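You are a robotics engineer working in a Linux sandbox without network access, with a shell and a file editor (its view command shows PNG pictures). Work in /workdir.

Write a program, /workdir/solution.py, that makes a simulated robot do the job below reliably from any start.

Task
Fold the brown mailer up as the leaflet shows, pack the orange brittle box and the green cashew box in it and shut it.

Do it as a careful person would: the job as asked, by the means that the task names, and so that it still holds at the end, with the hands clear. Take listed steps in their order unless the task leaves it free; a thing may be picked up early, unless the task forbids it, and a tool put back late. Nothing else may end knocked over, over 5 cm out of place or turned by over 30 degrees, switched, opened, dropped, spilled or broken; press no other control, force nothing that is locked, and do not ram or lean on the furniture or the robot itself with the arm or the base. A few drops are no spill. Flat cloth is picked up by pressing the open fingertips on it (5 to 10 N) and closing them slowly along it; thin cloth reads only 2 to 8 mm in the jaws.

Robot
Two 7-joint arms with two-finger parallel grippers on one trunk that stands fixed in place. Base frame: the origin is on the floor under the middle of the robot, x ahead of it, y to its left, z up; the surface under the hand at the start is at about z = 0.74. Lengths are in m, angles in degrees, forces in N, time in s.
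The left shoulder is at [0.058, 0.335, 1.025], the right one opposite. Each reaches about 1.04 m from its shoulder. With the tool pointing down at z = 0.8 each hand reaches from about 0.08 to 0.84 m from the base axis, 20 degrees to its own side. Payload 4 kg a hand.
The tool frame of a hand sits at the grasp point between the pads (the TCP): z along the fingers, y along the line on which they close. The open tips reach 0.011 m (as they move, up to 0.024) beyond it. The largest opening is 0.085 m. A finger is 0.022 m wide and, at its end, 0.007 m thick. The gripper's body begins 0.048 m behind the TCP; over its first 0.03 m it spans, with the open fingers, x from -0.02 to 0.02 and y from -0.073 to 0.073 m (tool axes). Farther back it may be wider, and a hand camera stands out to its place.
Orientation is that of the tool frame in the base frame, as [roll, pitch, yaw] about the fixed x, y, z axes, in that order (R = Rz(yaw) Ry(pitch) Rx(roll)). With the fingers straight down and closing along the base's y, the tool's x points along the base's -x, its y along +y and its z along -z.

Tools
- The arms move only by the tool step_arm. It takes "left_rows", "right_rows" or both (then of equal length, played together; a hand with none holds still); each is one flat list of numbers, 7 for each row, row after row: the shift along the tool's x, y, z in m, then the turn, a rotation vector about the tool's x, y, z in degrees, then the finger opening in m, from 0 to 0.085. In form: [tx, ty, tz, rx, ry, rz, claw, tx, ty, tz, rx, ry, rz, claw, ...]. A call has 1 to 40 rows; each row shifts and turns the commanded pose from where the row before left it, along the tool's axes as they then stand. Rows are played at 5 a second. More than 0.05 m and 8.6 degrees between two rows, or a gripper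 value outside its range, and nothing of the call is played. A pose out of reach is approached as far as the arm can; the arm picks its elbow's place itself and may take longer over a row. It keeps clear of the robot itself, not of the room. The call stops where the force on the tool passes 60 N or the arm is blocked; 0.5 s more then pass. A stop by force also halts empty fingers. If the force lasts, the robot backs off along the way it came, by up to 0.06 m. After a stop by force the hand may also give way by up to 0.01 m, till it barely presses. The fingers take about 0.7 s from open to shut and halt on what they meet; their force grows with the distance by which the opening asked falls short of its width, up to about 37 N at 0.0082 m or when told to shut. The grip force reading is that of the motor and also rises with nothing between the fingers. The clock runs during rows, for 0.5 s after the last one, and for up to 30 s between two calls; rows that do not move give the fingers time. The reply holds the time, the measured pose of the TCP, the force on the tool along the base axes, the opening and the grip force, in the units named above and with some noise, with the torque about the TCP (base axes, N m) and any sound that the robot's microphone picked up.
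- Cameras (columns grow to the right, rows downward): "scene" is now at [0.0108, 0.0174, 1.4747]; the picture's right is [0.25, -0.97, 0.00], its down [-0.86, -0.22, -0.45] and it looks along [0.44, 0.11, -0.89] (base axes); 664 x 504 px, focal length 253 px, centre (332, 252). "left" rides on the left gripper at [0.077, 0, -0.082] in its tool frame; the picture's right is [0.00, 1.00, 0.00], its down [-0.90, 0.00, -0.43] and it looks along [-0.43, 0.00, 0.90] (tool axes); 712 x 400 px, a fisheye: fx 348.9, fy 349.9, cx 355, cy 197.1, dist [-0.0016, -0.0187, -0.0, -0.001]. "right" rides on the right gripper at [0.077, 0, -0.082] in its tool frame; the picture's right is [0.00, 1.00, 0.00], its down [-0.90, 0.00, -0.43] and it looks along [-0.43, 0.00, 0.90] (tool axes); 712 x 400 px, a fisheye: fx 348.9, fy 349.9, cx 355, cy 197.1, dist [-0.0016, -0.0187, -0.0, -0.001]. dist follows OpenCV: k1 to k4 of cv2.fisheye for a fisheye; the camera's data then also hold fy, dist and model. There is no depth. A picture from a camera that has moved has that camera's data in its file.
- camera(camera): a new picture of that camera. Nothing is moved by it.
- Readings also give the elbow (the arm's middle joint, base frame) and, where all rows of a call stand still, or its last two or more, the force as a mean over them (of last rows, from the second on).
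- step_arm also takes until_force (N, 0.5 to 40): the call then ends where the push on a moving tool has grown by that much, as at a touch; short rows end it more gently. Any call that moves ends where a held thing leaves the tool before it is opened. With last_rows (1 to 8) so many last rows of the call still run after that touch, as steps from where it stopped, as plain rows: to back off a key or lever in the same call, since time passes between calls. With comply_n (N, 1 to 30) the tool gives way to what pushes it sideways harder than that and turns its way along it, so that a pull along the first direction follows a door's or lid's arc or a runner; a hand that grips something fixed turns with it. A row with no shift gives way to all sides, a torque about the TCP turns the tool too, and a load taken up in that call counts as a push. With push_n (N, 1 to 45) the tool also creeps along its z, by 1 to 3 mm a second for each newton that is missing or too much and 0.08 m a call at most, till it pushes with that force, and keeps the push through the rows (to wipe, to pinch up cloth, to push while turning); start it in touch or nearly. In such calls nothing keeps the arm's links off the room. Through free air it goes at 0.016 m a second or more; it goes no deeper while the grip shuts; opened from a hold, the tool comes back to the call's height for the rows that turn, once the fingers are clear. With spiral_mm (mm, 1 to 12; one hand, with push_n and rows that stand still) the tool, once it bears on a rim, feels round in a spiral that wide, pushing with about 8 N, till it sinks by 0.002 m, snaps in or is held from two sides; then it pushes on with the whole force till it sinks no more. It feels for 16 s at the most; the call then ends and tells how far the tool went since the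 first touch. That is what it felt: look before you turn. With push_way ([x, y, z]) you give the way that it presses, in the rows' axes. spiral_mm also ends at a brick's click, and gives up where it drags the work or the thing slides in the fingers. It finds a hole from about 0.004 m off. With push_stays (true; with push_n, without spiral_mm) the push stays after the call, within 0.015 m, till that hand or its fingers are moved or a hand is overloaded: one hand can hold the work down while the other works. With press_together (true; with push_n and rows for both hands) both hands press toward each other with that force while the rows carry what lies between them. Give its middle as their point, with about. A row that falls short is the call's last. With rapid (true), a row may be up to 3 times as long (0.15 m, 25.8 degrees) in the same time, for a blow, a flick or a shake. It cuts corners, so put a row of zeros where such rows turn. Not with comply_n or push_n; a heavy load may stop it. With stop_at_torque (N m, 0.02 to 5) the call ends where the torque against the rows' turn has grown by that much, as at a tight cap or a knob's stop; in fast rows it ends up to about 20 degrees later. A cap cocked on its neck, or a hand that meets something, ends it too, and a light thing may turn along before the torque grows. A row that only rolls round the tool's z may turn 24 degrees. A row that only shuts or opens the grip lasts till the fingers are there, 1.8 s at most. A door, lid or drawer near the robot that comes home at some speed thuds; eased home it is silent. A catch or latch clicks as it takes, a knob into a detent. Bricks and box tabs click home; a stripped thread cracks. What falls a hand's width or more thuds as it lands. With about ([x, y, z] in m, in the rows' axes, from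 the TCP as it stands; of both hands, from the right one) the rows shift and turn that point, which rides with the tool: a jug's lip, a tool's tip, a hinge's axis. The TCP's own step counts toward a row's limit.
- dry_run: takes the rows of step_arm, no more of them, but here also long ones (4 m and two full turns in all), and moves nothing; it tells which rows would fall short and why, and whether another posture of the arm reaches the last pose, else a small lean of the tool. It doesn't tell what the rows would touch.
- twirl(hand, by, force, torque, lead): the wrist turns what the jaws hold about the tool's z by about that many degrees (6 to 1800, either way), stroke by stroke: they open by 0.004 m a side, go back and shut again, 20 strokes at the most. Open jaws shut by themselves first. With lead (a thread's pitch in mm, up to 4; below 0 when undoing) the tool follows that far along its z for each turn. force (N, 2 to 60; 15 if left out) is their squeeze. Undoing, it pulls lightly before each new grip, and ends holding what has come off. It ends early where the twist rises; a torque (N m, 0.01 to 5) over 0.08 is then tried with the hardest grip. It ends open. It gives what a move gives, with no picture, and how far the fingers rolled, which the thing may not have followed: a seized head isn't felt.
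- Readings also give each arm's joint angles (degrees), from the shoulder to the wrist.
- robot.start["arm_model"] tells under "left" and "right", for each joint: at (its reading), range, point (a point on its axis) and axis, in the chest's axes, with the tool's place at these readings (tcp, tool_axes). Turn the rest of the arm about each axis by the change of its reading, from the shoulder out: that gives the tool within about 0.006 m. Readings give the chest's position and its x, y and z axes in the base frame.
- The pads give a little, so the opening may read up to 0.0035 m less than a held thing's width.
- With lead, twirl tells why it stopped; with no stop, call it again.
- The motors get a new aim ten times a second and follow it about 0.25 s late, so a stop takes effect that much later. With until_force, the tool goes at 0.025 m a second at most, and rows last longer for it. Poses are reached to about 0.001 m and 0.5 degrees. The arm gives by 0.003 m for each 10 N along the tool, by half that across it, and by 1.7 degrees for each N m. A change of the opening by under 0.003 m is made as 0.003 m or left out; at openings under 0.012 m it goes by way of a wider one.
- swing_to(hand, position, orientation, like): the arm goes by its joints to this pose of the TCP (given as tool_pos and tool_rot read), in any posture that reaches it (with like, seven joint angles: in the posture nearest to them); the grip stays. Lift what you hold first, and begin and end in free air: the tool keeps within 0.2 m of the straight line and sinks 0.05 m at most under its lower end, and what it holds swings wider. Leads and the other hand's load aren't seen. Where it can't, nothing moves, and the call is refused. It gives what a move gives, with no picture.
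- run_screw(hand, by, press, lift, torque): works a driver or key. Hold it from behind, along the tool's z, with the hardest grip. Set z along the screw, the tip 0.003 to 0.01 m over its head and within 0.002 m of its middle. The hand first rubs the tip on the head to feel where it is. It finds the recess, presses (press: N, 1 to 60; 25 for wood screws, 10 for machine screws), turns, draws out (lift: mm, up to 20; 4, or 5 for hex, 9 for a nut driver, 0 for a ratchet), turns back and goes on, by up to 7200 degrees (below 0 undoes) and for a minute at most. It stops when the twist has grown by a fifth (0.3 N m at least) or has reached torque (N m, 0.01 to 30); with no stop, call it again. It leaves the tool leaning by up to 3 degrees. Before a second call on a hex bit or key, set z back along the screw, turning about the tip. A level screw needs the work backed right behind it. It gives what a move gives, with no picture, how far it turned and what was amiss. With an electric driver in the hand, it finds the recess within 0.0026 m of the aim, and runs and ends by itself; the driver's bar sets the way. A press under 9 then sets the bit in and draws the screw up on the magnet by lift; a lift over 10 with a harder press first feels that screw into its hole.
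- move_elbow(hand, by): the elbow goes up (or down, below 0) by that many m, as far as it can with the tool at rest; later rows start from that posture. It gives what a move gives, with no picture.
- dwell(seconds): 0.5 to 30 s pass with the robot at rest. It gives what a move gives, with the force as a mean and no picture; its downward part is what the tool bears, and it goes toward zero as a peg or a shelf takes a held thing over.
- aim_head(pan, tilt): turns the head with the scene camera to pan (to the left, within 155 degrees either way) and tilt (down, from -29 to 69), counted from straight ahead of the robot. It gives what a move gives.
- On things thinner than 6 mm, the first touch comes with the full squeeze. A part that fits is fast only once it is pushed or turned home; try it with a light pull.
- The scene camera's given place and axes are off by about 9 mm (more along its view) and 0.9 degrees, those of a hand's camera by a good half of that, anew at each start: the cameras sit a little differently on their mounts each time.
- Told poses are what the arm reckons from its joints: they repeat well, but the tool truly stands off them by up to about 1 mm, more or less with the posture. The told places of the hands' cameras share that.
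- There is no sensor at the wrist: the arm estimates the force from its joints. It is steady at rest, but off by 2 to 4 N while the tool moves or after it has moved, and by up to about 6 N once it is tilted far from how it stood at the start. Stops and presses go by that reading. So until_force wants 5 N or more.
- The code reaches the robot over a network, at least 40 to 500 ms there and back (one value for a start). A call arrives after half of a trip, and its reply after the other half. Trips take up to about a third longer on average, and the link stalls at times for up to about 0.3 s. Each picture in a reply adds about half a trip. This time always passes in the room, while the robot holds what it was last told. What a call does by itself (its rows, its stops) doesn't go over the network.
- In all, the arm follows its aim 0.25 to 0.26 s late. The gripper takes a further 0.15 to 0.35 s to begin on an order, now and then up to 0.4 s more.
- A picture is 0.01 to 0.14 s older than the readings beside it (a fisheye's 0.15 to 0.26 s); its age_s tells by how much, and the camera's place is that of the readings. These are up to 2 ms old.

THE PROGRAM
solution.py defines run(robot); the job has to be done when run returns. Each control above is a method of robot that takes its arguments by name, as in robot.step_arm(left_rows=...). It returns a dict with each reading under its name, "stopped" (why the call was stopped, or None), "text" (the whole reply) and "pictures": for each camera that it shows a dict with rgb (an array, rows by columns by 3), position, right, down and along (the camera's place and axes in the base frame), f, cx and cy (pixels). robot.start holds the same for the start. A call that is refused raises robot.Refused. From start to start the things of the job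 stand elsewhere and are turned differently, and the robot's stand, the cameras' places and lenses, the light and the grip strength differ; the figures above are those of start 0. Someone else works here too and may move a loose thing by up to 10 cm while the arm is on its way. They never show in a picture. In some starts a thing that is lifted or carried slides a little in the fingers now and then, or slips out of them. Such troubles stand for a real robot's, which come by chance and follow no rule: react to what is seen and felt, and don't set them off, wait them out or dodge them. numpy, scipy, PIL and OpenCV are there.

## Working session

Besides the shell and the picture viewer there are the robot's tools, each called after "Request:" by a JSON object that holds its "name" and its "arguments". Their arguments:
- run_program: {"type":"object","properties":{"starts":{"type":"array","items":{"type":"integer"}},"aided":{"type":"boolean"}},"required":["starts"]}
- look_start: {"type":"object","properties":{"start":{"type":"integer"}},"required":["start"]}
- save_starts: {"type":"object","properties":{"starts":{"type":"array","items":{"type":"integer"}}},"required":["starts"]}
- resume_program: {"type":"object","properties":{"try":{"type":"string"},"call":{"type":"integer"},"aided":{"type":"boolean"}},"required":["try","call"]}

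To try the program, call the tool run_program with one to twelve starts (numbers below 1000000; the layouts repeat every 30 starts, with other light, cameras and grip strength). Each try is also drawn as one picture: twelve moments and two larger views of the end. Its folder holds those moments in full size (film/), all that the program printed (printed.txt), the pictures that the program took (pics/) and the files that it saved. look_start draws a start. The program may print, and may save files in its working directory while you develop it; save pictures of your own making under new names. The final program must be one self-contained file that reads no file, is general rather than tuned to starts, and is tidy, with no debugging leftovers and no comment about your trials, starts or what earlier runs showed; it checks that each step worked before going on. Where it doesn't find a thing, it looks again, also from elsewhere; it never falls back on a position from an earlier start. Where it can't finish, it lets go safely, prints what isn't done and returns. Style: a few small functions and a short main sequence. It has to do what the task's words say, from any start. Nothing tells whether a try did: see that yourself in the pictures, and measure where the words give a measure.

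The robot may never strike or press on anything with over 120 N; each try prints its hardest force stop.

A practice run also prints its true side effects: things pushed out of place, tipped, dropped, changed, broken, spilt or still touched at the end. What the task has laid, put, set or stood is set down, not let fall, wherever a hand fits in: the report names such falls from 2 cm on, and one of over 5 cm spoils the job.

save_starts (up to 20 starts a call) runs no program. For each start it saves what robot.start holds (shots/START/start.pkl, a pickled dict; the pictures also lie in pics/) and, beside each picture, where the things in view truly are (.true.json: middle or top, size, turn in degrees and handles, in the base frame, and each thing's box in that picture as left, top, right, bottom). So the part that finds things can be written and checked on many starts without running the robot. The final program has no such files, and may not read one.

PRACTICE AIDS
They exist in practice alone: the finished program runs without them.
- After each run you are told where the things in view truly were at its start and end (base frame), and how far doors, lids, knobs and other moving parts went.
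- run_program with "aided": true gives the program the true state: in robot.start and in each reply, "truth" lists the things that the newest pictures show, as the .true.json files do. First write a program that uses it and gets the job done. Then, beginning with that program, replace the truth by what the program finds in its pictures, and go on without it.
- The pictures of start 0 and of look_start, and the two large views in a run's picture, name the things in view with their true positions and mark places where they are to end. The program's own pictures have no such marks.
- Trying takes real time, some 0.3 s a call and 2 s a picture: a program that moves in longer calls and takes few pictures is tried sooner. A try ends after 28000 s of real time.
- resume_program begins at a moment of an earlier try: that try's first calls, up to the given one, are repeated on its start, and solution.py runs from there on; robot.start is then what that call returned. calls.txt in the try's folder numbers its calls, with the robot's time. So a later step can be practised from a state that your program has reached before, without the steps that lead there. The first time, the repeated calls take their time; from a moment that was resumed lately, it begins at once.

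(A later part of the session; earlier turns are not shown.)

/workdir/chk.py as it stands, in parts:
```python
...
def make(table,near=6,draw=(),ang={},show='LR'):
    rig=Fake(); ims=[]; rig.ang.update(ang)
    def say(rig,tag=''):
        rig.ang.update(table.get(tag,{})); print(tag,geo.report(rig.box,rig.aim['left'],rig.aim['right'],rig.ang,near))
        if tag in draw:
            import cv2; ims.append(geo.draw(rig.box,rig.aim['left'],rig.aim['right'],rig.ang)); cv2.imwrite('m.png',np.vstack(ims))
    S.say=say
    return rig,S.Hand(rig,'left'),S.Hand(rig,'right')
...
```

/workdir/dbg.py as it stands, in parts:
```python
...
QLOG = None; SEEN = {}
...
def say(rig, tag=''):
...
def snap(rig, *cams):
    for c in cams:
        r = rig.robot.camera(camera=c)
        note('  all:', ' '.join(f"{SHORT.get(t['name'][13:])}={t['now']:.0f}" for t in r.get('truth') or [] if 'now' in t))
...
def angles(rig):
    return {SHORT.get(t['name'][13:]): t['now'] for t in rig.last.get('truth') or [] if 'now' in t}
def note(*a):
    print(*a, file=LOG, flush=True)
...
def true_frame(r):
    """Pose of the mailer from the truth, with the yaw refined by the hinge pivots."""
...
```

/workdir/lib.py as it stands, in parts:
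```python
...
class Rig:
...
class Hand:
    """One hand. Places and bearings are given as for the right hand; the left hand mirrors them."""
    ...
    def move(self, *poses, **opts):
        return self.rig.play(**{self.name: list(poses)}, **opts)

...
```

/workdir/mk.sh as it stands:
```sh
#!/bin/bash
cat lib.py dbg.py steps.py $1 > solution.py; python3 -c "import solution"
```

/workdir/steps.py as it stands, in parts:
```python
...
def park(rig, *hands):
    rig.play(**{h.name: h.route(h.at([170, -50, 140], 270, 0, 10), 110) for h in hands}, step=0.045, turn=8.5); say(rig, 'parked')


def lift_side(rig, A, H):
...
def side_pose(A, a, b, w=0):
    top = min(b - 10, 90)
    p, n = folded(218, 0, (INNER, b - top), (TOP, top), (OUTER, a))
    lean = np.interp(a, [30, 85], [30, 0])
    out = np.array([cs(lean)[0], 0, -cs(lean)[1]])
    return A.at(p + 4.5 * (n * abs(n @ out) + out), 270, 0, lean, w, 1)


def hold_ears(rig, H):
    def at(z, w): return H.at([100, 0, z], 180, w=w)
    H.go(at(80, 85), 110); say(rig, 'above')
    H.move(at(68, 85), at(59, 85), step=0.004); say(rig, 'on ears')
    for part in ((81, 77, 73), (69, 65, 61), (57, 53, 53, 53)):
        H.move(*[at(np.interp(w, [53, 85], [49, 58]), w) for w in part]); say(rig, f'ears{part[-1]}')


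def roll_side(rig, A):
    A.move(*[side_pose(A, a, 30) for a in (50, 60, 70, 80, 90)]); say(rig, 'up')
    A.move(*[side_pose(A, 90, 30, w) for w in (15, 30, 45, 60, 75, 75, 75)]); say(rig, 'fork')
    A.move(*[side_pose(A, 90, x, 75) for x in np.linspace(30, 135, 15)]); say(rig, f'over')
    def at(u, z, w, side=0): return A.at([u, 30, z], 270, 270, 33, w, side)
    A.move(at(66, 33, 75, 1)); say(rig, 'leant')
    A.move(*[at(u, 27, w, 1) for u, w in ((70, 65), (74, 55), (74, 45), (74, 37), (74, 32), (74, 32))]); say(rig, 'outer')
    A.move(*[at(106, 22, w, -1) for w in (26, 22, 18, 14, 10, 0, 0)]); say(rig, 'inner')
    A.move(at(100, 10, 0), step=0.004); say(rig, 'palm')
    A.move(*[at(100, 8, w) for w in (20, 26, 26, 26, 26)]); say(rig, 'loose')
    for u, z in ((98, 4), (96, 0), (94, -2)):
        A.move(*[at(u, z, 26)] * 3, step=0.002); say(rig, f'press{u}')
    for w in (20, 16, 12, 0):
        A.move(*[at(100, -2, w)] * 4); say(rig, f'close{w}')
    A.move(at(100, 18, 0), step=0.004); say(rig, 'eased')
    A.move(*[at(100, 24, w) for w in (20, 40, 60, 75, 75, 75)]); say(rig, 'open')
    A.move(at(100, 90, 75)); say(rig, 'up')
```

```bash
cd /workdir && ./lg 1 260; python3 - <<'E'
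import glob
from PIL import Image
d=sorted(glob.glob('runs/*'))[-1]
f=sorted(glob.glob(d+'/pics/*left.png')); print(f)
m=Image.new('RGB',(1424,800))
for i,p in enumerate(f[-3:]): m.paste(Image.open(p).convert('RGB'),(712*(i%2),400*(i//2)))
m.save('m.png')
E
```

```text
[start] L-101,-1,56 w55 f-1,-0,8 R100,27,12 w10 f5,-6,32 | M0,0,1 y-0 B=89 lbe=85 lfe=88 rbe=90 rfe=90 ri=110 ro=90 rt=70
[free] L-101,-10,84 w52 f-0,2,1 R99,28,12 w10 f6,-6,32 | M0,0,2 y-0 lbe=83 lfe=86
[look] L-14,-13,45 w55 f-14,-2,41 R99,28,12 w10 f7,-5,32 | M0,0,1 y1 F=91 LID=-2
  all: ro=90 ri=110 rbe=90 rt=70 rfe=90 F=91 lfe=86 B=89 lbe=83 rw=1 LID=-2 lo=0
[look] L-76,-12,7 f-0,1,2 R98,28,12 w10 f6,-6,32 | M-1,0,1 y1
  all: ro=90 ri=110 rbe=90 lfe=86 rt=70 rfe=90 lbe=83 lo=0 F=91 lt=0 B=89 rw=1
[look] L-272,-21,5 f1,-0,1 R98,28,12 w10 f6,-5,31 | M-1,0,1 y1
  all: ro=90 ri=110 rbe=90 rt=70 rfe=90 li=-0 lt=0 rw=1 B=89 F=91 lo=0 LID=-2
['runs/039_start2/pics/157_left.png', 'runs/039_start2/pics/159_left.png', 'runs/039_start2/pics/162_left.png']
```

View /workdir/m.png

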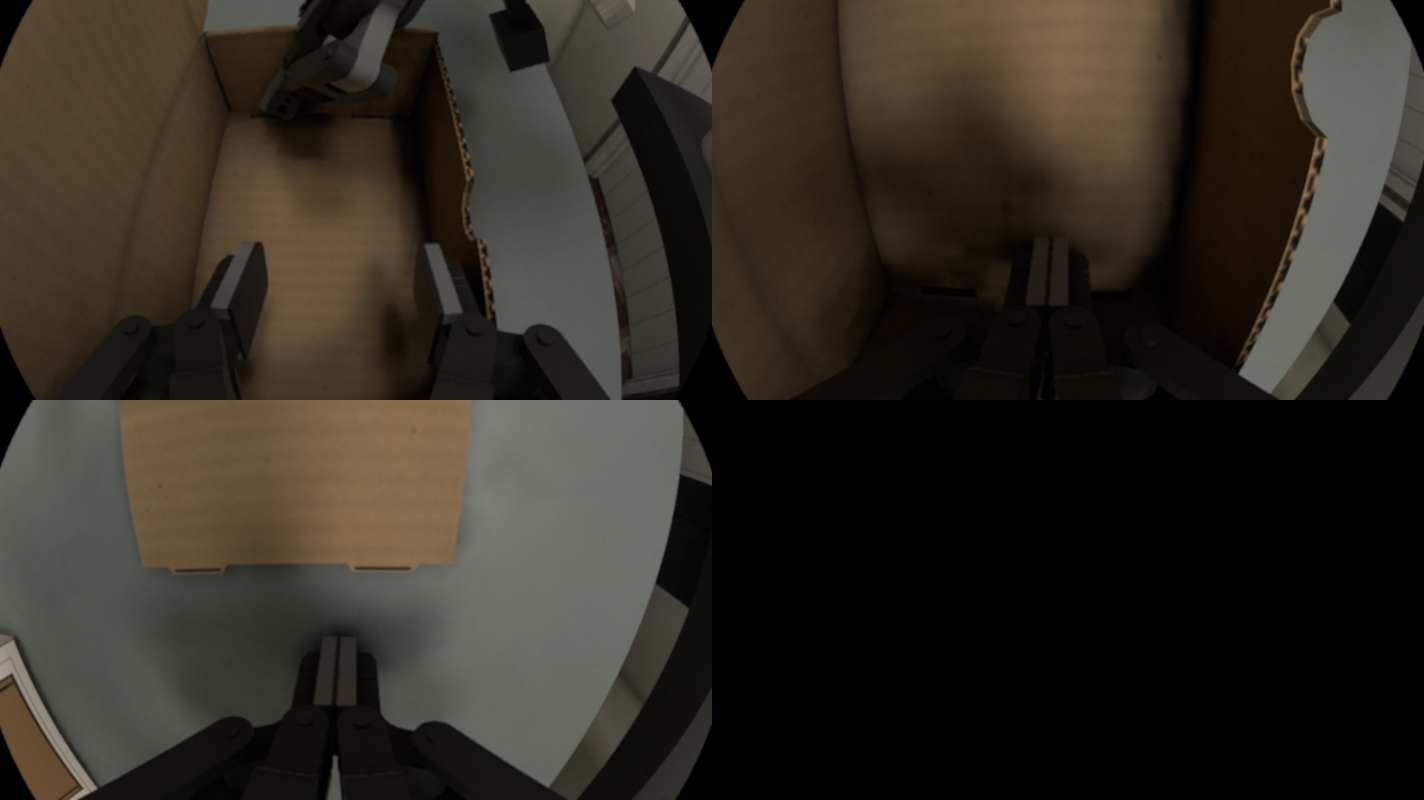

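```bash
cd /workdir && cat > e9.py <<'E'

def locate(rig):
    if not any(t['name'] == 'brown mailer' for t in rig.last['truth']): note('no truth')
    rig.box = true_frame(rig.last)
    return rig.box

def run(robot):
    rig = Rig(robot); L, R = Hand(rig, 'left'), Hand(rig, 'right')
    locate(rig); say(rig, 'start')
    p, Q, _ = rig.aim['right']
    for du, dz, w in ((0, 0, 12.1), (0, -4, 12.1), (0, -4, 0), (0, -8, 0), (0, -8, 12.1), (-3, -8, 12.1), (-3, -8, 0), (-3, -8, 12.1), (-3, -4, 16), (-3, -4, 25), (-3, -4, 40), (-3, 10, 40), (-3, 20, 60)):
        R.move(*[(p + rig.box.R @ [du / 1000, 0, dz / 1000], Q, w / 1000)] * 5, step=0.002); say(rig, f'{du},{dz},{w}')
        a = angles(rig); note('     ', a.get('ro'), a.get('rt'), a.get('ri'), rig.last['right_width'], rig.last['right_grasp_force'], (rig.box.R.T @ rig.last['right_moment']).round(2))
E
./mk.sh e9.py
```

```text
(no output)
```

Request:
{"name": "resume_program", "arguments": {"try": "runs/038_start2", "call": 119, "aided": true}}

```text
start 2: the program ran to its end; ended at 336 s after 13 calls; force stops 0; side effects: order box left front ear is still touched; order box left back ear is still touched; order box lid is still touched; picture: runs/040_start2/film.png
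truly, at the start (base frame, m): brown mailer middle [0.482, -0.13, 0.741], turned -85.0 degrees; orange brittle box middle [0.53, 0.176, 0.749], turned -7.0 degrees; brown mailer inside top [0.486, -0.13, 0.743], turned -85.0 degrees; green cashew box middle [0.421, 0.306, 0.75], turned -1.0 degrees; brown mailer right outer wall middle [0.494, -0.264, 0.741], turned to 0.0 degrees (shut 90.0, open 0.0); brown mailer right wall top middle [0.497, -0.299, 0.741], turned to 0.0 degrees (shut 90.0, open 0.0); brown mailer right front ear middle [0.402, -0.265, 0.741], turned to -0.0 degrees (shut 90.0, open 0.0); brown mailer right back ear middle [0.585, -0.248, 0.741], turned to 0.0 degrees (shut 90.0, open 0.0); brown mailer right inner wall middle [0.5, -0.333, 0.741], turned to 0.0 degrees (shut 90.0, open 0.0); brown mailer front wall middle [0.389, -0.139, 0.741], turned to 0.0 degrees (shut 90.0, open 0.0); brown mailer back wall middle [0.574, -0.121, 0.741], turned to -0.0 degrees (shut 90.0, open 0.0); leaflet middle [0.728, 0.278, 0.873], turned -92.0 degrees; brown mailer right lid wing middle [0.677, -0.228, 0.741], turned to 0.0 degrees (shut 90.0, open 0.0); brown mailer left inner wall middle [0.463, 0.073, 0.741], turned to 0.0 degrees (shut 90.0, open 0.0); brown mailer lid middle [0.665, -0.113, 0.741], turned to -0.0 degrees (shut 90.0, open 0.0); brown mailer left wall top middle [0.466, 0.039, 0.741], turned to 0.0 degrees (shut 90.0, open 0.0)
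truly, at the end (base frame, m): brown mailer middle [0.497, -0.223, 0.741], turned -87.0 degrees; orange brittle box middle [0.53, 0.176, 0.749], turned -7.0 degrees; brown mailer inside top [0.501, -0.223, 0.743], turned -87.0 degrees; green cashew box middle [0.421, 0.306, 0.75], turned -1.0 degrees; brown mailer right inner wall middle [0.502, -0.319, 0.773], turned to 87.2 degrees (shut 90.0, open 0.0); brown mailer right outer wall middle [0.503, -0.326, 0.773], turned to 89.6 degrees (shut 90.0, open 0.0); brown mailer right wall top middle [0.503, -0.323, 0.804], turned to 92.1 degrees (shut 90.0, open 0.0); brown mailer right front ear middle [0.469, -0.324, 0.771], turned to 89.6 degrees (shut 90.0, open 0.0); brown mailer left front ear middle [0.459, -0.125, 0.771], turned to 89.9 degrees (shut 90.0, open 0.0); brown mailer left back ear middle [0.526, -0.119, 0.772], turned to 86.3 degrees (shut 90.0, open 0.0); brown mailer left outer wall middle [0.49, -0.088, 0.742], turned to 0.2 degrees (shut 90.0, open 0.0); brown mailer left lid wing middle [0.557, -0.104, 0.865], turned to -0.4 degrees (shut 90.0, open 0.0); brown mailer left wall top middle [0.488, -0.053, 0.742], turned to 0.3 degrees (shut 90.0, open 0.0); brown mailer right lid wing middle [0.568, -0.335, 0.865], turned to 1.1 degrees (shut 90.0, open 0.0); brown mailer back wall middle [0.559, -0.219, 0.773], turned to 89.7 degrees (shut 90.0, open 0.0); brown mailer front wall middle [0.436, -0.226, 0.773], turned to 91.2 degrees (shut 90.0, open 0.0)
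truly, parts that move: brown mailer right outer wall turns from 90 (shut) to 0 (open) degrees: 0 at the start, 0 to 90.5 on the way, 89.6 at the end; brown mailer right wall top turns from 90 (shut) to 0 (open) degrees: 0 at the start, 0 to 93.5 on the way, 92.1 at the end; brown mailer right front ear turns from 90 (shut) to 0 (open) degrees: -0 at the start, -0 to 90.7 on the way, 89.6 at the end; brown mailer right back ear turns from 90 (shut) to 0 (open) degrees: 0 at the start, 0 to 0 on the way, 0 at the end; brown mailer right inner wall turns from 90 (shut) to 0 (open) degrees: 0 at the start, 0 to 112.6 on the way, 87.2 at the end; brown mailer front wall turns from 90 (shut) to 0 (open) degrees: 0 at the start, 0 to 91.4 on the way, 91.2 at the end; brown mailer back wall turns from 90 (shut) to 0 (open) degrees: -0 at the start, -0 to 89.7 on the way, 89.7 at the end; brown mailer right lid wing turns from 90 (shut) to 0 (open) degrees: 0 at the start, 0 to 1.1 on the way, 1.1 at the end
```

```bash
cd /workdir && ./lg 1 260 | sed -E 's/ L-[0-9]+,[-0-9]+,[0-9]+ w[0-9]+ f[-0-9,]+//'
```

```text
[start] R100,27,12 w10 f5,-6,32 | M0,0,1 y-0 B=89 F=91 lbe=85 lfe=88 rfe=90 ri=110 ro=90 rt=70
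[0,0,12.1] R99,27,13 w13 f0,1,1 | M0,0,1 y-0 rt=67
      90.1 67.3 111.0 0.0126 0.7 [-0.02 -0.07 -0.06]
[0,-4,12.1] R98,28,12 w13 f7,-6,39 | M0,0,1 y-0 ri=108 rt=70
      89.9 69.8 108.4 0.0126 0.2 [-1.25  0.1  -0.01]
[0,-4,0] R99,28,12 w10 f7,-4,38 | M0,0,1 y-0 ri=110
      90.0 70.0 110.1 0.0096 37.6 [-2.54 -0.01  0.08]
[0,-8,0] R99,28,12 w9 f9,-6,46 | M-1,0,1 y-0
      90.0 70.4 109.7 0.0092 38.1 [-1.98 -0.01 -0.16]
[0,-8,12.1] R99,28,13 w12 f-0,0,0 | M0,0,1 y-0 ri=113 rt=66
      90.2 65.7 112.6 0.0118 0.6 [ 0.09 -0.15 -0.21]
[-3,-8,12.1] R97,29,12 w13 f12,-8,46 | M0,0,1 y-0 ri=109 rt=69
      90.4 69.4 109.4 0.0126 0.6 [-1.09  0.29  0.27]
[-3,-8,0] R99,29,12 w10 f12,-7,47 | M-1,0,1 y-0 ri=105 rt=75
      90.3 74.8 105.4 0.0096 37.5 [-2.04 -0.35  0.23]
[-3,-8,12.1] R98,29,12 w12 f-1,1,-1 | M-1,0,1 y-0 lbe=86
      90.1 73.5 105.6 0.0118 0.0 [-0.   -0.22 -0.16]
[-3,-4,16] R96,29,10 w16 f9,-5,33 <heard: click, click> | M-1,0,1 y-0 ri=87 rt=94
      90.5 93.5 86.8 0.0159 0.1 [-0.91  0.1   0.25]
[-3,-4,25] R96,28,11 w25 f0,1,-2 | M-1,0,1 y-0
      89.6 92.2 87.1 0.0252 0.1 [-0.04 -0.1   0.01]
[-3,-4,40] R96,27,12 w40 f-0,1,-2 | M-1,0,1 y-0
      89.6 92.2 87.1 0.04 0.1 [-0.05 -0.14  0.  ]
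[-3,10,40] R95,29,13 w40 f4,3,4 | M-1,1,1 y-0
      90.4 92.9 87.0 0.04 0.1 [-0.46 -0.07 -0.03]
[-3,20,60] R93,26,22 w60 f-1,-0,-2 | M-1,0,1 y-0
      89.6 92.1 87.2 0.0603 0.1 [ 0.07 -0.33 -0.14]
```

```bash
cd /workdir
cat > e9.py <<'E'

def locate(rig):
    if not any(t['name'] == 'brown mailer' for t in rig.last['truth']): note('no truth')
    rig.box = true_frame(rig.last)
    return rig.box

def run(robot):
    rig = Rig(robot); L, A = Hand(rig, 'left'), Hand(rig, 'right')
    locate(rig); say(rig, 'start')
    def at(u, z, w, side=0): return A.at([u, 30, z], 270, 270, 33, w, side)
    def more():
        a = angles(rig); note('     ', a.get('ro'), a.get('rt'), a.get('ri'), rig.last['right_width'], rig.last['right_grasp_force'], rig.last.get('heard'))
    A.move(*[at(105, 22, w, -1) for w in (26, 22, 18, 14, 10.5, 10.5, 10.5)]); say(rig, 'inner'); more()
    for z in (12, 6, 2, -2, -6):
        A.move(at(98, z, 10.5), step=0.003); say(rig, f'press{z}'); more()
        if rig.last.get('heard'): break
    A.move(at(99, 18, 10.5), step=0.004); say(rig, 'eased')
    A.move(*[at(100, 24, w) for w in (20, 40, 60, 60)]); say(rig, 'open')
    A.move(at(100, 90, 60)); say(rig, 'up')
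E
./mk.sh e9.py
```

```text
(no output)
```

Request:
{"name": "resume_program", "arguments": {"try": "runs/038_start2", "call": 109, "aided": true}}

```text
start 2: the program ran to its end; ended at 305 s after 10 calls; force stops 0; side effects: order box left front ear is still touched; order box left back ear is still touched; picture: runs/041_start2/film.png
truly, at the start (base frame, m): brown mailer middle [0.482, -0.13, 0.741], turned -85.0 degrees; orange brittle box middle [0.53, 0.176, 0.749], turned -7.0 degrees; brown mailer inside top [0.486, -0.13, 0.743], turned -85.0 degrees; green cashew box middle [0.421, 0.306, 0.75], turned -1.0 degrees; brown mailer right outer wall middle [0.494, -0.264, 0.741], turned to 0.0 degrees (shut 90.0, open 0.0); brown mailer right wall top middle [0.497, -0.299, 0.741], turned to 0.0 degrees (shut 90.0, open 0.0); brown mailer right front ear middle [0.402, -0.265, 0.741], turned to -0.0 degrees (shut 90.0, open 0.0); brown mailer right back ear middle [0.585, -0.248, 0.741], turned to 0.0 degrees (shut 90.0, open 0.0); brown mailer right inner wall middle [0.5, -0.333, 0.741], turned to 0.0 degrees (shut 90.0, open 0.0); brown mailer front wall middle [0.389, -0.139, 0.741], turned to 0.0 degrees (shut 90.0, open 0.0); brown mailer back wall middle [0.574, -0.121, 0.741], turned to -0.0 degrees (shut 90.0, open 0.0); leaflet middle [0.728, 0.278, 0.873], turned -92.0 degrees; brown mailer right lid wing middle [0.677, -0.228, 0.741], turned to 0.0 degrees (shut 90.0, open 0.0); brown mailer left inner wall middle [0.463, 0.073, 0.741], turned to 0.0 degrees (shut 90.0, open 0.0); brown mailer lid middle [0.665, -0.113, 0.741], turned to -0.0 degrees (shut 90.0, open 0.0); brown mailer left wall top middle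 [0.466, 0.039, 0.741], turned to 0.0 degrees (shut 90.0, open 0.0)
truly, at the end (base frame, m): brown mailer middle [0.497, -0.223, 0.741], turned -87.0 degrees; orange brittle box middle [0.53, 0.176, 0.749], turned -7.0 degrees; brown mailer inside top [0.501, -0.223, 0.743], turned -87.0 degrees; green cashew box middle [0.421, 0.306, 0.75], turned -1.0 degrees; brown mailer right inner wall middle [0.503, -0.335, 0.805], turned to 75.6 degrees (shut 90.0, open 0.0); brown mailer left front ear middle [0.459, -0.126, 0.771], turned to 91.8 degrees (shut 90.0, open 0.0); brown mailer right lid wing middle [0.575, -0.335, 0.865], turned to 1.1 degrees (shut 90.0, open 0.0); brown mailer left back ear middle [0.529, -0.121, 0.774], turned to 88.0 degrees (shut 90.0, open 0.0); brown mailer right wall top middle [0.504, -0.365, 0.795], turned to 38.8 degrees (shut 90.0, open 0.0); brown mailer right back ear middle [0.539, -0.323, 0.774], turned to 86.3 degrees (shut 90.0, open 0.0); brown mailer right outer wall middle [0.503, -0.346, 0.766], turned to 51.7 degrees (shut 90.0, open 0.0); brown mailer left outer wall middle [0.491, -0.089, 0.742], turned to 0.7 degrees (shut 90.0, open 0.0); brown mailer left lid wing middle [0.564, -0.105, 0.865], turned to 0.0 degrees (shut 90.0, open 0.0); brown mailer right front ear middle [0.469, -0.325, 0.771], turned to 89.1 degrees (shut 90.0, open 0.0); brown mailer left wall top middle [0.489, -0.054, 0.742], turned to 0.3 degrees (shut 90.0, open 0.0); brown mailer lid middle [0.569, -0.22, 0.864], turned to -1.0 degrees (shut 90.0, open 0.0)
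truly, parts that move: brown mailer right outer wall turns from 90 (shut) to 0 (open) degrees: 0 at the start, 0 to 90.5 on the way, 51.7 at the end; brown mailer right wall top turns from 90 (shut) to 0 (open) degrees: 0 at the start, 0 to 69.8 on the way, 38.8 at the end; brown mailer right front ear turns from 90 (shut) to 0 (open) degrees: -0 at the start, -0 to 90.1 on the way, 89.1 at the end; brown mailer right back ear turns from 90 (shut) to 0 (open) degrees: 0 at the start, 0 to 90 on the way, 86.3 at the end; brown mailer right inner wall turns from 90 (shut) to 0 (open) degrees: 0 at the start, 0 to 136.8 on the way, 75.6 at the end; brown mailer front wall turns from 90 (shut) to 0 (open) degrees: 0 at the start, 0 to 92.2 on the way, 91.6 at the end; brown mailer back wall turns from 90 (shut) to 0 (open) degrees: -0 at the start, -0 to 87.4 on the way, 85.2 at the end; brown mailer right lid wing turns from 90 (shut) to 0 (open) degrees: 0 at the start, 0 to 1.2 on the way, 1.1 at the end
```

```bash
cd /workdir && ./lg 1 260 | sed -E 's/ L-[0-9]+,[-0-9]+,[0-9]+ w[0-9]+ f[-0-9,]+//'
```

```text
[start] R88,29,27 w33 f-1,-1,-2 | M0,0,1 y0 B=87 lbe=88 lfe=91 rbe=90 rfe=90 ri=137 ro=90 rt=14
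[inner] R98,29,21 w13 f-3,-1,-2 | M0,0,1 y0 ri=124 rt=51
      90.5 51.1 124.4 0.0126 6.6 None
[press12] R98,30,15 w11 f-0,1,6 | M0,0,1 y0 ri=122 rt=55
      90.4 55.3 122.0 0.0111 3.1 None
   (again)
[press6] R99,30,13 w11 f1,-2,16 | M0,0,1 y0 B=85 ri=109 rt=69
      89.9 69.3 109.4 0.0107 1.2 None
[press2] R99,30,13 w11 f2,-4,23 | M0,0,1 y0
      89.9 69.3 109.4 0.0107 0.9 None
[press-2] R98,30,13 w10 f3,-5,32 | M0,0,1 y0
      89.9 69.7 109.0 0.0104 1.3 None
[press-6] R98,30,12 w11 f3,-6,40 | M0,0,1 y0
      90.0 69.8 108.9 0.0107 1.5 None
[eased] R99,30,16 w10 f0,0,-4 | M0,0,2 y0 ri=115 rt=63
[open] R99,31,24 w60 f-0,-0,-1 | M0,0,1 y0 ri=102 ro=88 rt=50
[up] R99,29,90 w60 f-1,-1,-2 | M0,0,1 y0 rbe=86 ri=76 ro=52 rt=39
```

```bash
cd /workdir && sed -i 's/10\.5/9.3/g' e9.py && ./mk.sh e9.py
```

```text
(no output)
```

Request:
{"name": "resume_program", "arguments": {"try": "runs/038_start2", "call": 109, "aided": true}}

```text
start 2: the program ran to its end; ended at 303 s after 9 calls; force stops 0; side effects: order box left front ear is still touched; order box left back ear is still touched; order box lid is still touched; picture: runs/042_start2/film.png
truly, at the start (base frame, m): brown mailer middle [0.482, -0.13, 0.741], turned -85.0 degrees; orange brittle box middle [0.53, 0.176, 0.749], turned -7.0 degrees; brown mailer inside top [0.486, -0.13, 0.743], turned -85.0 degrees; green cashew box middle [0.421, 0.306, 0.75], turned -1.0 degrees; brown mailer right outer wall middle [0.494, -0.264, 0.741], turned to 0.0 degrees (shut 90.0, open 0.0); brown mailer right wall top middle [0.497, -0.299, 0.741], turned to 0.0 degrees (shut 90.0, open 0.0); brown mailer right front ear middle [0.402, -0.265, 0.741], turned to -0.0 degrees (shut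 90.0, open 0.0); brown mailer right back ear middle [0.585, -0.248, 0.741], turned to 0.0 degrees (shut 90.0, open 0.0); brown mailer right inner wall middle [0.5, -0.333, 0.741], turned to 0.0 degrees (shut 90.0, open 0.0); brown mailer front wall middle [0.389, -0.139, 0.741], turned to 0.0 degrees (shut 90.0, open 0.0); brown mailer back wall middle [0.574, -0.121, 0.741], turned to -0.0 degrees (shut 90.0, open 0.0); leaflet middle [0.728, 0.278, 0.873], turned -92.0 degrees; brown mailer right lid wing middle [0.677, -0.228, 0.741], turned to 0.0 degrees (shut 90.0, open 0.0); brown mailer left inner wall middle [0.463, 0.073, 0.741], turned to 0.0 degrees (shut 90.0, open 0.0); brown mailer lid middle [0.665, -0.113, 0.741], turned to -0.0 degrees (shut 90.0, open 0.0); brown mailer left wall top middle [0.466, 0.039, 0.741], turned to 0.0 degrees (shut 90.0, open 0.0)
truly, at the end (base frame, m): brown mailer middle [0.497, -0.223, 0.742], turned -87.0 degrees; orange brittle box middle [0.53, 0.176, 0.749], turned -7.0 degrees; brown mailer inside top [0.501, -0.223, 0.743], turned -87.0 degrees; green cashew box middle [0.421, 0.306, 0.75], turned -1.0 degrees; brown mailer right inner wall middle [0.502, -0.335, 0.805], turned to 75.6 degrees (shut 90.0, open 0.0); brown mailer right lid wing middle [0.567, -0.335, 0.865], turned to 1.1 degrees (shut 90.0, open 0.0); brown mailer left front ear middle [0.459, -0.125, 0.771], turned to 89.5 degrees (shut 90.0, open 0.0); brown mailer left back ear middle [0.527, -0.12, 0.772], turned to 86.0 degrees (shut 90.0, open 0.0); brown mailer right wall top middle [0.504, -0.365, 0.795], turned to 38.7 degrees (shut 90.0, open 0.0); brown mailer right back ear middle [0.536, -0.322, 0.772], turned to 88.2 degrees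 (shut 90.0, open 0.0); brown mailer left outer wall middle [0.491, -0.088, 0.742], turned to 0.7 degrees (shut 90.0, open 0.0); brown mailer right outer wall middle [0.503, -0.346, 0.766], turned to 51.7 degrees (shut 90.0, open 0.0); brown mailer left lid wing middle [0.557, -0.105, 0.865], turned to 0.0 degrees (shut 90.0, open 0.0); brown mailer right front ear middle [0.469, -0.325, 0.771], turned to 89.1 degrees (shut 90.0, open 0.0); brown mailer left wall top middle [0.489, -0.053, 0.742], turned to 0.3 degrees (shut 90.0, open 0.0); brown mailer lid middle [0.562, -0.22, 0.864], turned to -1.8 degrees (shut 90.0, open 0.0)
truly, parts that move: brown mailer right outer wall turns from 90 (shut) to 0 (open) degrees: 0 at the start, 0 to 90.5 on the way, 51.7 at the end; brown mailer right wall top turns from 90 (shut) to 0 (open) degrees: 0 at the start, 0 to 70.8 on the way, 38.7 at the end; brown mailer right front ear turns from 90 (shut) to 0 (open) degrees: -0 at the start, -0 to 90.1 on the way, 89.1 at the end; brown mailer right back ear turns from 90 (shut) to 0 (open) degrees: 0 at the start, 0 to 90 on the way, 88.2 at the end; brown mailer right inner wall turns from 90 (shut) to 0 (open) degrees: 0 at the start, 0 to 136.8 on the way, 75.6 at the end; brown mailer front wall turns from 90 (shut) to 0 (open) degrees: 0 at the start, 0 to 0 on the way, 0 at the end; brown mailer back wall turns from 90 (shut) to 0 (open) degrees: -0 at the start, -0 to 88.9 on the way, 88.9 at the end; brown mailer right lid wing turns from 90 (shut) to 0 (open) degrees: 0 at the start, 0 to 1.1 on the way, 1.1 at the end
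```

```bash
cd /workdir && ./lg 1 260 | sed -E 's/ L-[0-9]+,[-0-9]+,[0-9]+ w[0-9]+ f[-0-9,]+//'
```

```text
[start] R88,29,27 w33 f-1,-1,-2 | M0,0,1 y0 B=87 lbe=88 lfe=91 rbe=90 rfe=90 ri=137 ro=90 rt=14
[inner] R98,29,21 w11 f-4,1,-2 | M0,0,1 y0 ri=124 rt=52
      90.5 52.4 124.3 0.0111 9.6 None
[press12] R98,30,15 w10 f1,-1,5 | M0,0,1 y0 ri=121 rt=57
      90.4 57.1 121.0 0.0104 3.4 None
[press6] R99,30,14 w10 f2,-3,16 | M0,0,1 y0
      90.4 58.5 120.0 0.0104 3.4 None
[press2] R99,30,13 w10 f2,-4,21 | M0,0,1 y0 ri=111 rt=68
      90.0 68.4 110.8 0.01 2.9 None
[press-2] R99,30,13 w10 f3,-5,31 | M0,0,1 y0
      89.9 69.8 109.5 0.01 3.2 None
[press-6] R99,30,12 w10 f3,-6,37 | M0,0,1 y0 ri=108 rt=71
      89.9 70.8 108.3 0.0104 3.6 None
[eased] R99,29,17 w10 f2,0,-3 | M0,0,3 y0 tilt1
[open] R99,29,24 w60 f-1,-0,-1 | M0,0,1 y0 B=89 ri=101 ro=88 rt=51
[up] R99,30,90 w60 f-0,-1,-2 | M0,0,2 y0 LID=-2 lbe=86 lfe=90 rbe=88 ri=76 ro=52 rt=39
```

```bash
cd /workdir && sed -i 's/9\.3/7.3/g' e9.py && ./mk.sh e9.py
```

```text
(no output)
```

Request:
{"name": "resume_program", "arguments": {"try": "runs/038_start2", "call": 109, "aided": true}}

```text
start 2: the program ran to its end; ended at 303 s after 9 calls; force stops 0; side effects: order box left front ear is still touched; order box left back ear is still touched; order box lid is still touched; picture: runs/043_start2/film.png
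truly, at the start (base frame, m): brown mailer middle [0.482, -0.13, 0.741], turned -85.0 degrees; orange brittle box middle [0.53, 0.176, 0.749], turned -7.0 degrees; brown mailer inside top [0.486, -0.13, 0.743], turned -85.0 degrees; green cashew box middle [0.421, 0.306, 0.75], turned -1.0 degrees; brown mailer right outer wall middle [0.494, -0.264, 0.741], turned to 0.0 degrees (shut 90.0, open 0.0); brown mailer right wall top middle [0.497, -0.299, 0.741], turned to 0.0 degrees (shut 90.0, open 0.0); brown mailer right front ear middle [0.402, -0.265, 0.741], turned to -0.0 degrees (shut 90.0, open 0.0); brown mailer right back ear middle [0.585, -0.248, 0.741], turned to 0.0 degrees (shut 90.0, open 0.0); brown mailer right inner wall middle [0.5, -0.333, 0.741], turned to 0.0 degrees (shut 90.0, open 0.0); brown mailer front wall middle [0.389, -0.139, 0.741], turned to 0.0 degrees (shut 90.0, open 0.0); brown mailer back wall middle [0.574, -0.121, 0.741], turned to -0.0 degrees (shut 90.0, open 0.0); leaflet middle [0.728, 0.278, 0.873], turned -92.0 degrees; brown mailer right lid wing middle [0.677, -0.228, 0.741], turned to 0.0 degrees (shut 90.0, open 0.0); brown mailer left inner wall middle [0.463, 0.073, 0.741], turned to 0.0 degrees (shut 90.0, open 0.0); brown mailer lid middle [0.665, -0.113, 0.741], turned to -0.0 degrees (shut 90.0, open 0.0); brown mailer left wall top middle [0.466, 0.039, 0.741], turned to 0.0 degrees (shut 90.0, open 0.0)
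truly, at the end (base frame, m): brown mailer middle [0.497, -0.224, 0.742], turned -87.0 degrees; orange brittle box middle [0.53, 0.176, 0.749], turned -7.0 degrees; brown mailer inside top [0.501, -0.224, 0.743], turned -87.0 degrees; green cashew box middle [0.421, 0.306, 0.75], turned -1.0 degrees; brown mailer right inner wall middle [0.503, -0.336, 0.806], turned to 75.6 degrees (shut 90.0, open 0.0); brown mailer right lid wing middle [0.567, -0.336, 0.865], turned to 1.1 degrees (shut 90.0, open 0.0); brown mailer left front ear middle [0.46, -0.125, 0.771], turned to 88.3 degrees (shut 90.0, open 0.0); brown mailer left back ear middle [0.527, -0.12, 0.772], turned to 85.2 degrees (shut 90.0, open 0.0); brown mailer right wall top middle [0.504, -0.366, 0.795], turned to 38.2 degrees (shut 90.0, open 0.0); brown mailer right back ear middle [0.536, -0.323, 0.772], turned to 88.2 degrees (shut 90.0, open 0.0); brown mailer left outer wall middle [0.491, -0.089, 0.742], turned to 0.8 degrees (shut 90.0, open 0.0); brown mailer right outer wall middle [0.503, -0.347, 0.766], turned to 51.7 degrees (shut 90.0, open 0.0); brown mailer left lid wing middle [0.557, -0.105, 0.865], turned to 0.0 degrees (shut 90.0, open 0.0); brown mailer right front ear middle [0.469, -0.326, 0.771], turned to 89.1 degrees (shut 90.0, open 0.0); brown mailer left wall top middle [0.489, -0.054, 0.742], turned to 0.3 degrees (shut 90.0, open 0.0); brown mailer lid middle [0.562, -0.221, 0.864], turned to -2.1 degrees (shut 90.0, open 0.0)
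truly, parts that move: brown mailer right outer wall turns from 90 (shut) to 0 (open) degrees: 0 at the start, 0 to 90.5 on the way, 51.7 at the end; brown mailer right wall top turns from 90 (shut) to 0 (open) degrees: 0 at the start, 0 to 69.7 on the way, 38.2 at the end; brown mailer right front ear turns from 90 (shut) to 0 (open) degrees: -0 at the start, -0 to 90 on the way, 89.1 at the end; brown mailer right back ear turns from 90 (shut) to 0 (open) degrees: 0 at the start, 0 to 90 on the way, 88.2 at the end; brown mailer right inner wall turns from 90 (shut) to 0 (open) degrees: 0 at the start, 0 to 136.8 on the way, 75.6 at the end; brown mailer front wall turns from 90 (shut) to 0 (open) degrees: 0 at the start, 0 to 0 on the way, 0 at the end; brown mailer back wall turns from 90 (shut) to 0 (open) degrees: -0 at the start, -0 to 89.2 on the way, 89.2 at the end; brown mailer right lid wing turns from 90 (shut) to 0 (open) degrees: 0 at the start, 0 to 1.1 on the way, 1.1 at the end
```

```bash
cd /workdir && ./lg 1 260 | sed -E 's/ L-[0-9]+,[-0-9]+,[0-9]+ w[0-9]+ f[-0-9,]+//'
```

```text
[start] R88,29,27 w33 f-1,-1,-2 | M0,0,1 y0 B=87 lbe=88 lfe=91 rbe=90 rfe=90 ri=137 ro=90 rt=14
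[inner] R100,29,21 w10 f-3,1,-2 | M0,0,1 y0 ri=123 rt=56
      90.5 55.5 123.2 0.0096 12.5 None
[press12] R100,30,16 w9 f2,-1,7 | M0,0,1 y0 ri=120 rt=59
      90.4 59.0 120.5 0.0092 7.8 None
[press6] R100,30,15 w9 f2,-2,18 | M0,0,1 y0
      90.4 60.1 119.5 0.0092 7.5 None
[press2] R100,30,14 w9 f2,-3,23 | M0,0,1 y0 ri=113 rt=67
      90.2 66.7 113.2 0.0092 7.2 None
[press-2] R100,30,13 w9 f3,-3,31 | M0,0,1 y0 rt=68
      90.1 68.2 111.8 0.0092 7.4 None
[press-6] R100,30,13 w9 f4,-5,40 | M0,0,1 y0 ri=110 rt=70
      90.0 69.7 110.4 0.0092 7.6 None
[eased] R100,30,17 w10 f0,1,-3 | M0,0,3 y0 tilt1
[open] R99,29,24 w60 f-1,-1,-2 | M0,0,1 y0 B=89 lbe=86 lfe=89 ri=102 ro=88 rt=50
[up] R99,30,90 w60 f-1,-0,-3 | M1,-0,2 y0 LID=-2 rbe=88 ri=76 ro=52 rt=38
```

```bash
cd /workdir
python3 - <<'E'
s=open('/workdir/e9.py').read()
a=s.index("    A.move(*[at(105, 22"); b=s.index("    A.move(at(99, 18")
s=s[:a]+'''    A.move(*[at(105, 22, w, -1) for w in (26, 22, 18, 14, 8.3, 8.3, 8.3)]); say(rig, 'inner'); more()
    A.move(at(98, -5, 8.3), step=0.003); say(rig, f'press'); more()
    for z, w in ((-6, 14), (-5, 6), (-6, 14), (-7, 3), (-8, 14), (-7, 0), (-8, 14)):
        if rig.last.get('heard'): break
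        A.move(*[at(98, z, w)] * 5); say(rig, f'cycle{w}'); more()
'''+s[b:].replace("18, 7.3", "18, 14")
open('/workdir/e9.py','w').write(s)
E
./mk.sh e9.py
```

```text
(no output)
```

Request:
{"name": "resume_program", "arguments": {"try": "runs/038_start2", "call": 109, "aided": true}}

```text
start 2: the program ran to its end; ended at 306 s after 7 calls; force stops 0; side effects: order box left front ear is still touched; order box left back ear is still touched; picture: runs/044_start2/film.png
truly, at the start (base frame, m): brown mailer middle [0.482, -0.13, 0.741], turned -85.0 degrees; orange brittle box middle [0.53, 0.176, 0.749], turned -7.0 degrees; brown mailer inside top [0.486, -0.13, 0.743], turned -85.0 degrees; green cashew box middle [0.421, 0.306, 0.75], turned -1.0 degrees; brown mailer right outer wall middle [0.494, -0.264, 0.741], turned to 0.0 degrees (shut 90.0, open 0.0); brown mailer right wall top middle [0.497, -0.299, 0.741], turned to 0.0 degrees (shut 90.0, open 0.0); brown mailer right front ear middle [0.402, -0.265, 0.741], turned to -0.0 degrees (shut 90.0, open 0.0); brown mailer right back ear middle [0.585, -0.248, 0.741], turned to 0.0 degrees (shut 90.0, open 0.0); brown mailer right inner wall middle [0.5, -0.333, 0.741], turned to 0.0 degrees (shut 90.0, open 0.0); brown mailer front wall middle [0.389, -0.139, 0.741], turned to 0.0 degrees (shut 90.0, open 0.0); brown mailer back wall middle [0.574, -0.121, 0.741], turned to -0.0 degrees (shut 90.0, open 0.0); leaflet middle [0.728, 0.278, 0.873], turned -92.0 degrees; brown mailer right lid wing middle [0.677, -0.228, 0.741], turned to 0.0 degrees (shut 90.0, open 0.0); brown mailer left inner wall middle [0.463, 0.073, 0.741], turned to 0.0 degrees (shut 90.0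, open 0.0); brown mailer lid middle [0.665, -0.113, 0.741], turned to -0.0 degrees (shut 90.0, open 0.0); brown mailer left wall top middle [0.466, 0.039, 0.741], turned to 0.0 degrees (shut 90.0, open 0.0)
truly, at the end (base frame, m): brown mailer middle [0.498, -0.223, 0.741], turned -87.0 degrees; orange brittle box middle [0.53, 0.176, 0.749], turned -7.0 degrees; brown mailer inside top [0.502, -0.223, 0.743], turned -87.0 degrees; green cashew box middle [0.421, 0.306, 0.75], turned -1.0 degrees; brown mailer right wall top middle [0.503, -0.323, 0.805], turned to 84.7 degrees (shut 90.0, open 0.0); brown mailer right lid wing middle [0.569, -0.335, 0.865], turned to 1.1 degrees (shut 90.0, open 0.0); brown mailer left front ear middle [0.459, -0.125, 0.771], turned to 90.5 degrees (shut 90.0, open 0.0); brown mailer left back ear middle [0.527, -0.12, 0.772], turned to 87.3 degrees (shut 90.0, open 0.0); brown mailer right inner wall middle [0.503, -0.319, 0.774], turned to 94.6 degrees (shut 90.0, open 0.0); brown mailer right outer wall middle [0.503, -0.326, 0.773], turned to 89.7 degrees (shut 90.0, open 0.0); brown mailer left outer wall middle [0.491, -0.088, 0.742], turned to 0.1 degrees (shut 90.0, open 0.0); brown mailer left lid wing middle [0.558, -0.104, 0.865], turned to 0.0 degrees (shut 90.0, open 0.0); brown mailer right front ear middle [0.47, -0.324, 0.771], turned to 89.6 degrees (shut 90.0, open 0.0); brown mailer left wall top middle [0.489, -0.053, 0.742], turned to 0.3 degrees (shut 90.0, open 0.0); brown mailer lid middle [0.564, -0.219, 0.864], turned to -1.0 degrees (shut 90.0, open 0.0); brown mailer front wall middle [0.437, -0.226, 0.773], turned to 91.2 degrees (shut 90.0, open 0.0)
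truly, parts that move: brown mailer right outer wall turns from 90 (shut) to 0 (open) degrees: 0 at the start, 0 to 90.5 on the way, 89.7 at the end; brown mailer right wall top turns from 90 (shut) to 0 (open) degrees: 0 at the start, 0 to 85.7 on the way, 84.7 at the end; brown mailer right front ear turns from 90 (shut) to 0 (open) degrees: -0 at the start, -0 to 90 on the way, 89.6 at the end; brown mailer right back ear turns from 90 (shut) to 0 (open) degrees: 0 at the start, 0 to 90 on the way, 89.6 at the end; brown mailer right inner wall turns from 90 (shut) to 0 (open) degrees: 0 at the start, 0 to 136.8 on the way, 94.6 at the end; brown mailer front wall turns from 90 (shut) to 0 (open) degrees: 0 at the start, 0 to 91.2 on the way, 91.2 at the end; brown mailer back wall turns from 90 (shut) to 0 (open) degrees: -0 at the start, -0 to 88.3 on the way, 88.3 at the end; brown mailer right lid wing turns from 90 (shut) to 0 (open) degrees: 0 at the start, 0 to 1.1 on the way, 1.1 at the end
```

```bash
cd /workdir && ./lg 1 260 | sed -E 's/ L-[0-9]+,[-0-9]+,[0-9]+ w[0-9]+ f[-0-9,]+//'
```

```text
[start] R88,29,27 w33 f-1,-1,-2 | M0,0,1 y0 B=87 lbe=88 lfe=91 rbe=90 rfe=90 ri=137 ro=90 rt=14
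[inner] R99,29,21 w10 f-4,-1,-2 | M0,0,1 y0 ri=123 rt=54
      90.5 54.4 123.4 0.0104 9.7 None
[press] R99,30,13 w9 f5,-6,38 | M0,0,1 y0 ri=110 rt=70
      90.0 69.5 110.5 0.0092 3.9 None
[cycle14] R99,30,12 w14 f6,-4,38 | M0,1,1 y0 ri=107 rt=72
      89.8 72.1 107.0 0.0141 0.0 None
[cycle6] R99,30,11 w10 f4,-6,32 <heard: click, click> | M0,1,1 y0 ri=95 rt=86
      89.8 85.7 94.8 0.0096 23.3 click, click
[eased] R98,30,17 w14 f0,-1,-3 | M0,1,1 y0
[open] R99,30,23 w60 f-0,0,-3 | M0,1,1 y0
[up] R100,29,90 w60 f-1,-1,-2 | M0,1,1 y0
```

```bash
cd /workdir
python3 - <<'E'
s=open('steps.py').read()
a=s.index('def roll_side'); 
s=s[:a]+'''def roll_side(rig, A):
    A.move(*[side_pose(A, a, 30) for a in (50, 60, 70, 80, 90)], *[side_pose(A, 90, 30, w) for w in (15, 30, 45, 60, 75, 75)]); say(rig, 'fork')
    A.move(*[side_pose(A, 90, x, 75) for x in np.linspace(30, 135, 15)]); say(rig, f'over')
    def at(u, z, w, side=0): return A.at([u, 30, z], 270, 270, 33, w, side)
    A.move(at(66, 33, 75, 1), *[at(u, 27, w, 1) for u, w in ((70, 65), (74, 55), (74, 45), (74, 37), (74, 32), (74, 32))]); say(rig, 'outer')
    A.move(*[at(105, 22, w, -1) for w in (26, 22, 18, 14, 8.3, 8.3, 8.3)]); say(rig, 'inner')
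    A.move(at(97, -5, 8.3), step=0.003); say(rig, 'press')
    for shut in (6, 6, 3, 0):
        clicked = 'click' in rig.last.get('heard', '')
        A.move(*[at(97, -7, 14)] * 5); say(rig, 'loose')
        if clicked or 'click' in rig.last.get('heard', ''):
            break
        A.move(*[at(97, -6, shut)] * 5); say(rig, 'shut')
    A.move(at(99, 10, 14), at(100, 20, 25), at(100, 24, 40), at(100, 24, 40), at(100, 90, 40)); say(rig, 'up')


def fold_side(rig, A, H, first):
    lift_side(rig, A, H)
    H.move(H.at([25, 0, 60], 270, 0, 15)); locate(rig)
    if first:
        hold_ears(rig, H)
    else:
        H.move(H.at([55, 0, 60], 270, 0, 10), H.at([55, 0, 20], 270, 0, 10), H.at([55, 0, -4], 270, 0, 10)); say(rig, 'hold')
    roll_side(rig, A)
    if first:
        H.move(H.at([100, -4, 64], 180, w=53), H.at([100, -15, 90], 180, w=53)); say(rig, 'free')
    park(rig, A, H)
'''
open('steps.py','w').write(s)
s=open('dbg.py').read()
s+='''def locate(rig):
    if not any(t['name'] == 'brown mailer' for t in rig.last['truth']): note('no truth'); return rig.box
    rig.box = true_frame(rig.last)
    return rig.box
'''
open('dbg.py','w').write(s)
E
cat > e7.py <<'E'

def run(robot):
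    global QLOG
    rig = Rig(robot); L, R = Hand(rig, 'left'), Hand(rig, 'right')
    locate(rig); fold_side(rig, R, L, True); snap(rig, 'scene')
    note('-----'); QLOG = 'left'
    locate(rig); fold_side(rig, L, R, False); snap(rig, 'scene')
E
./mk.sh e7.py && cat > c.py <<'E'
from chk import *
import re
S.locate=lambda r:0
t={'fork':dict(lo=90,li=25,lt=5),'over':dict(li=118,lt=17),'inner':dict(li=90,lt=90),'back':dict(lo=38,li=20)}
rig,L,R=make(t,ang=dict(B=85,F=85,lbe=88,lfe=88,rbe=90,rfe=90,ro=90,ri=90,rt=90),near=6)
rig.aim['left']=L.at([170,-50,140],270,0,10); rig.aim['right']=R.at([170,-50,140],270,0,10)
S.fold_side(rig,L,R,False)
E
python3 c.py | sed -E -e 's/ (l[oti]|l[bf]e|base|table)\/(pad|fol)\w -?[0-9.]+//g' | uniq | cut -c1-170
```

```text
hold  L: R: ro/link 2.4 rt/link -0.5 ri/link -0.7 | hands 154 (L folN, R link)
edge  L: R: ro/link 2.4 rt/link -0.5 ri/link -0.7 | hands 136 (L link, R link)
side20  L: R: ro/link 2.4 rt/link -0.5 ri/link -0.7 | hands 134 (L link, R link)
side30  L: R: ro/link 2.4 rt/link -0.5 ri/link -0.7 | hands 130 (L link, R link)
side40  L: R: ro/link 2.4 rt/link -0.5 ri/link -0.7 | hands 123 (L link, R link)
side55  L: R: ro/link 2.4 rt/link -0.5 ri/link -0.7 | hands 112 (L link, R link)
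behind  L: R: ro/link 2.4 rt/link -0.5 ri/link -0.7 | hands 229 (L link, R link)
up20  L: R: ro/link 2.4 rt/link -0.5 ri/link -0.7 | hands 187 (L link, R link)
up50  L: R: ro/link 2.4 rt/link -0.5 ri/link -0.7 | hands 145 (L folN, R link)
up90  L: R: ro/link 2.4 rt/link -0.5 ri/link -0.7 | hands 57 (L link, R wrist)
back  L: R: ro/link 2.4 rt/link -0.5 ri/link -0.7 | hands 170 (L folN, R link)
hold  L: R: rbe/link -0.7 rfe/link -0.7 ro/link -1.2 rt/link 0.9 ri/link -1.3 | hands 191 (L folN, R link)
fork  L: R: rbe/link -0.7 rfe/link -0.7 ro/link -1.2 rt/link 0.9 ri/link -1.3 | hands 87 (L folN, R link)
over  L: R: rbe/link -0.7 rfe/link -0.7 ro/link -1.2 rt/link 0.9 ri/link -1.3 | hands 42 (L link, R link)
outer  L: lfe/link 4.0 lo/link 0.7 lt/link 0.3 R: rbe/link -0.7 rfe/link -0.7 ro/link -1.2 rt/link 0.9 ri/link -1.3 | hands 33 (L link, R link)
inner  L: lfe/link 3.1 li/link -0.2 R: rbe/link -0.7 rfe/link -0.7 ro/link -1.2 rt/link 0.9 ri/link -1.3 | hands 44 (L link, R link)
press  L: lfe/link -0.8 lo/link -1.3 lt/body -0.5 li/body -0.8 R: rbe/link -0.7 rfe/link -0.7 ro/link -1.2 rt/link 0.9 ri/link -1.3 | hands 42 (L link, R link)
loose  L: lbe/link 1.8 lfe/body -0.3 lo/body -1.0 lt/body -0.7 li/body -0.8 R: rbe/link -0.7 rfe/link -0.7 ro/link -1.2 rt/link 0.9 ri/link -1.3 | hands 41 (L link, R lin
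shut  L: lbe/link -1.3 lfe/link -1.3 lo/link -1.3 lt/body -1.0 li/body -0.8 R: rbe/link -0.7 rfe/link -0.7 ro/link -1.2 rt/link 0.9 ri/link -1.3 | hands 42 (L link, R lin
loose  L: lbe/link 1.8 lfe/body -0.3 lo/body -1.0 lt/body -0.7 li/body -0.8 R: rbe/link -0.7 rfe/link -0.7 ro/link -1.2 rt/link 0.9 ri/link -1.3 | hands 41 (L link, R lin
shut  L: lbe/link -1.3 lfe/link -1.3 lo/link -1.3 lt/body -1.0 li/body -0.8 R: rbe/link -0.7 rfe/link -0.7 ro/link -1.2 rt/link 0.9 ri/link -1.3 | hands 42 (L link, R lin
loose  L: lbe/link 1.8 lfe/body -0.3 lo/body -1.0 lt/body -0.7 li/body -0.8 R: rbe/link -0.7 rfe/link -0.7 ro/link -1.2 rt/link 0.9 ri/link -1.3 | hands 41 (L link, R lin
shut  L: lfe/link -1.3 lo/link -1.3 lt/body -1.1 li/body -0.8 R: rbe/link -0.7 rfe/link -0.7 ro/link -1.2 rt/link 0.9 ri/link -1.3 | hands 43 (L link, R link)
loose  L: lbe/link 1.8 lfe/body -0.3 lo/body -1.0 lt/body -0.7 li/body -0.8 R: rbe/link -0.7 rfe/link -0.7 ro/link -1.2 rt/link 0.9 ri/link -1.3 | hands 41 (L link, R lin
shut  L: lfe/link -1.3 lt/body -1.2 li/body -0.8 R: rbe/link -0.7 rfe/link -0.7 ro/link -1.2 rt/link 0.9 ri/link -1.3 | hands 44 (L link, R link)
up  L: R: rbe/link -0.7 rfe/link -0.7 ro/link -1.2 rt/link 0.9 ri/link -1.3 | hands 62 (L folN, R link)
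   PATH right rbe/link@0:-1 rfe/link@0:-1 ro/link@0:-1 rt/link@0:-1 ri/link@0:-1
parked  L: R: | hands 245 (L link, R link)
```

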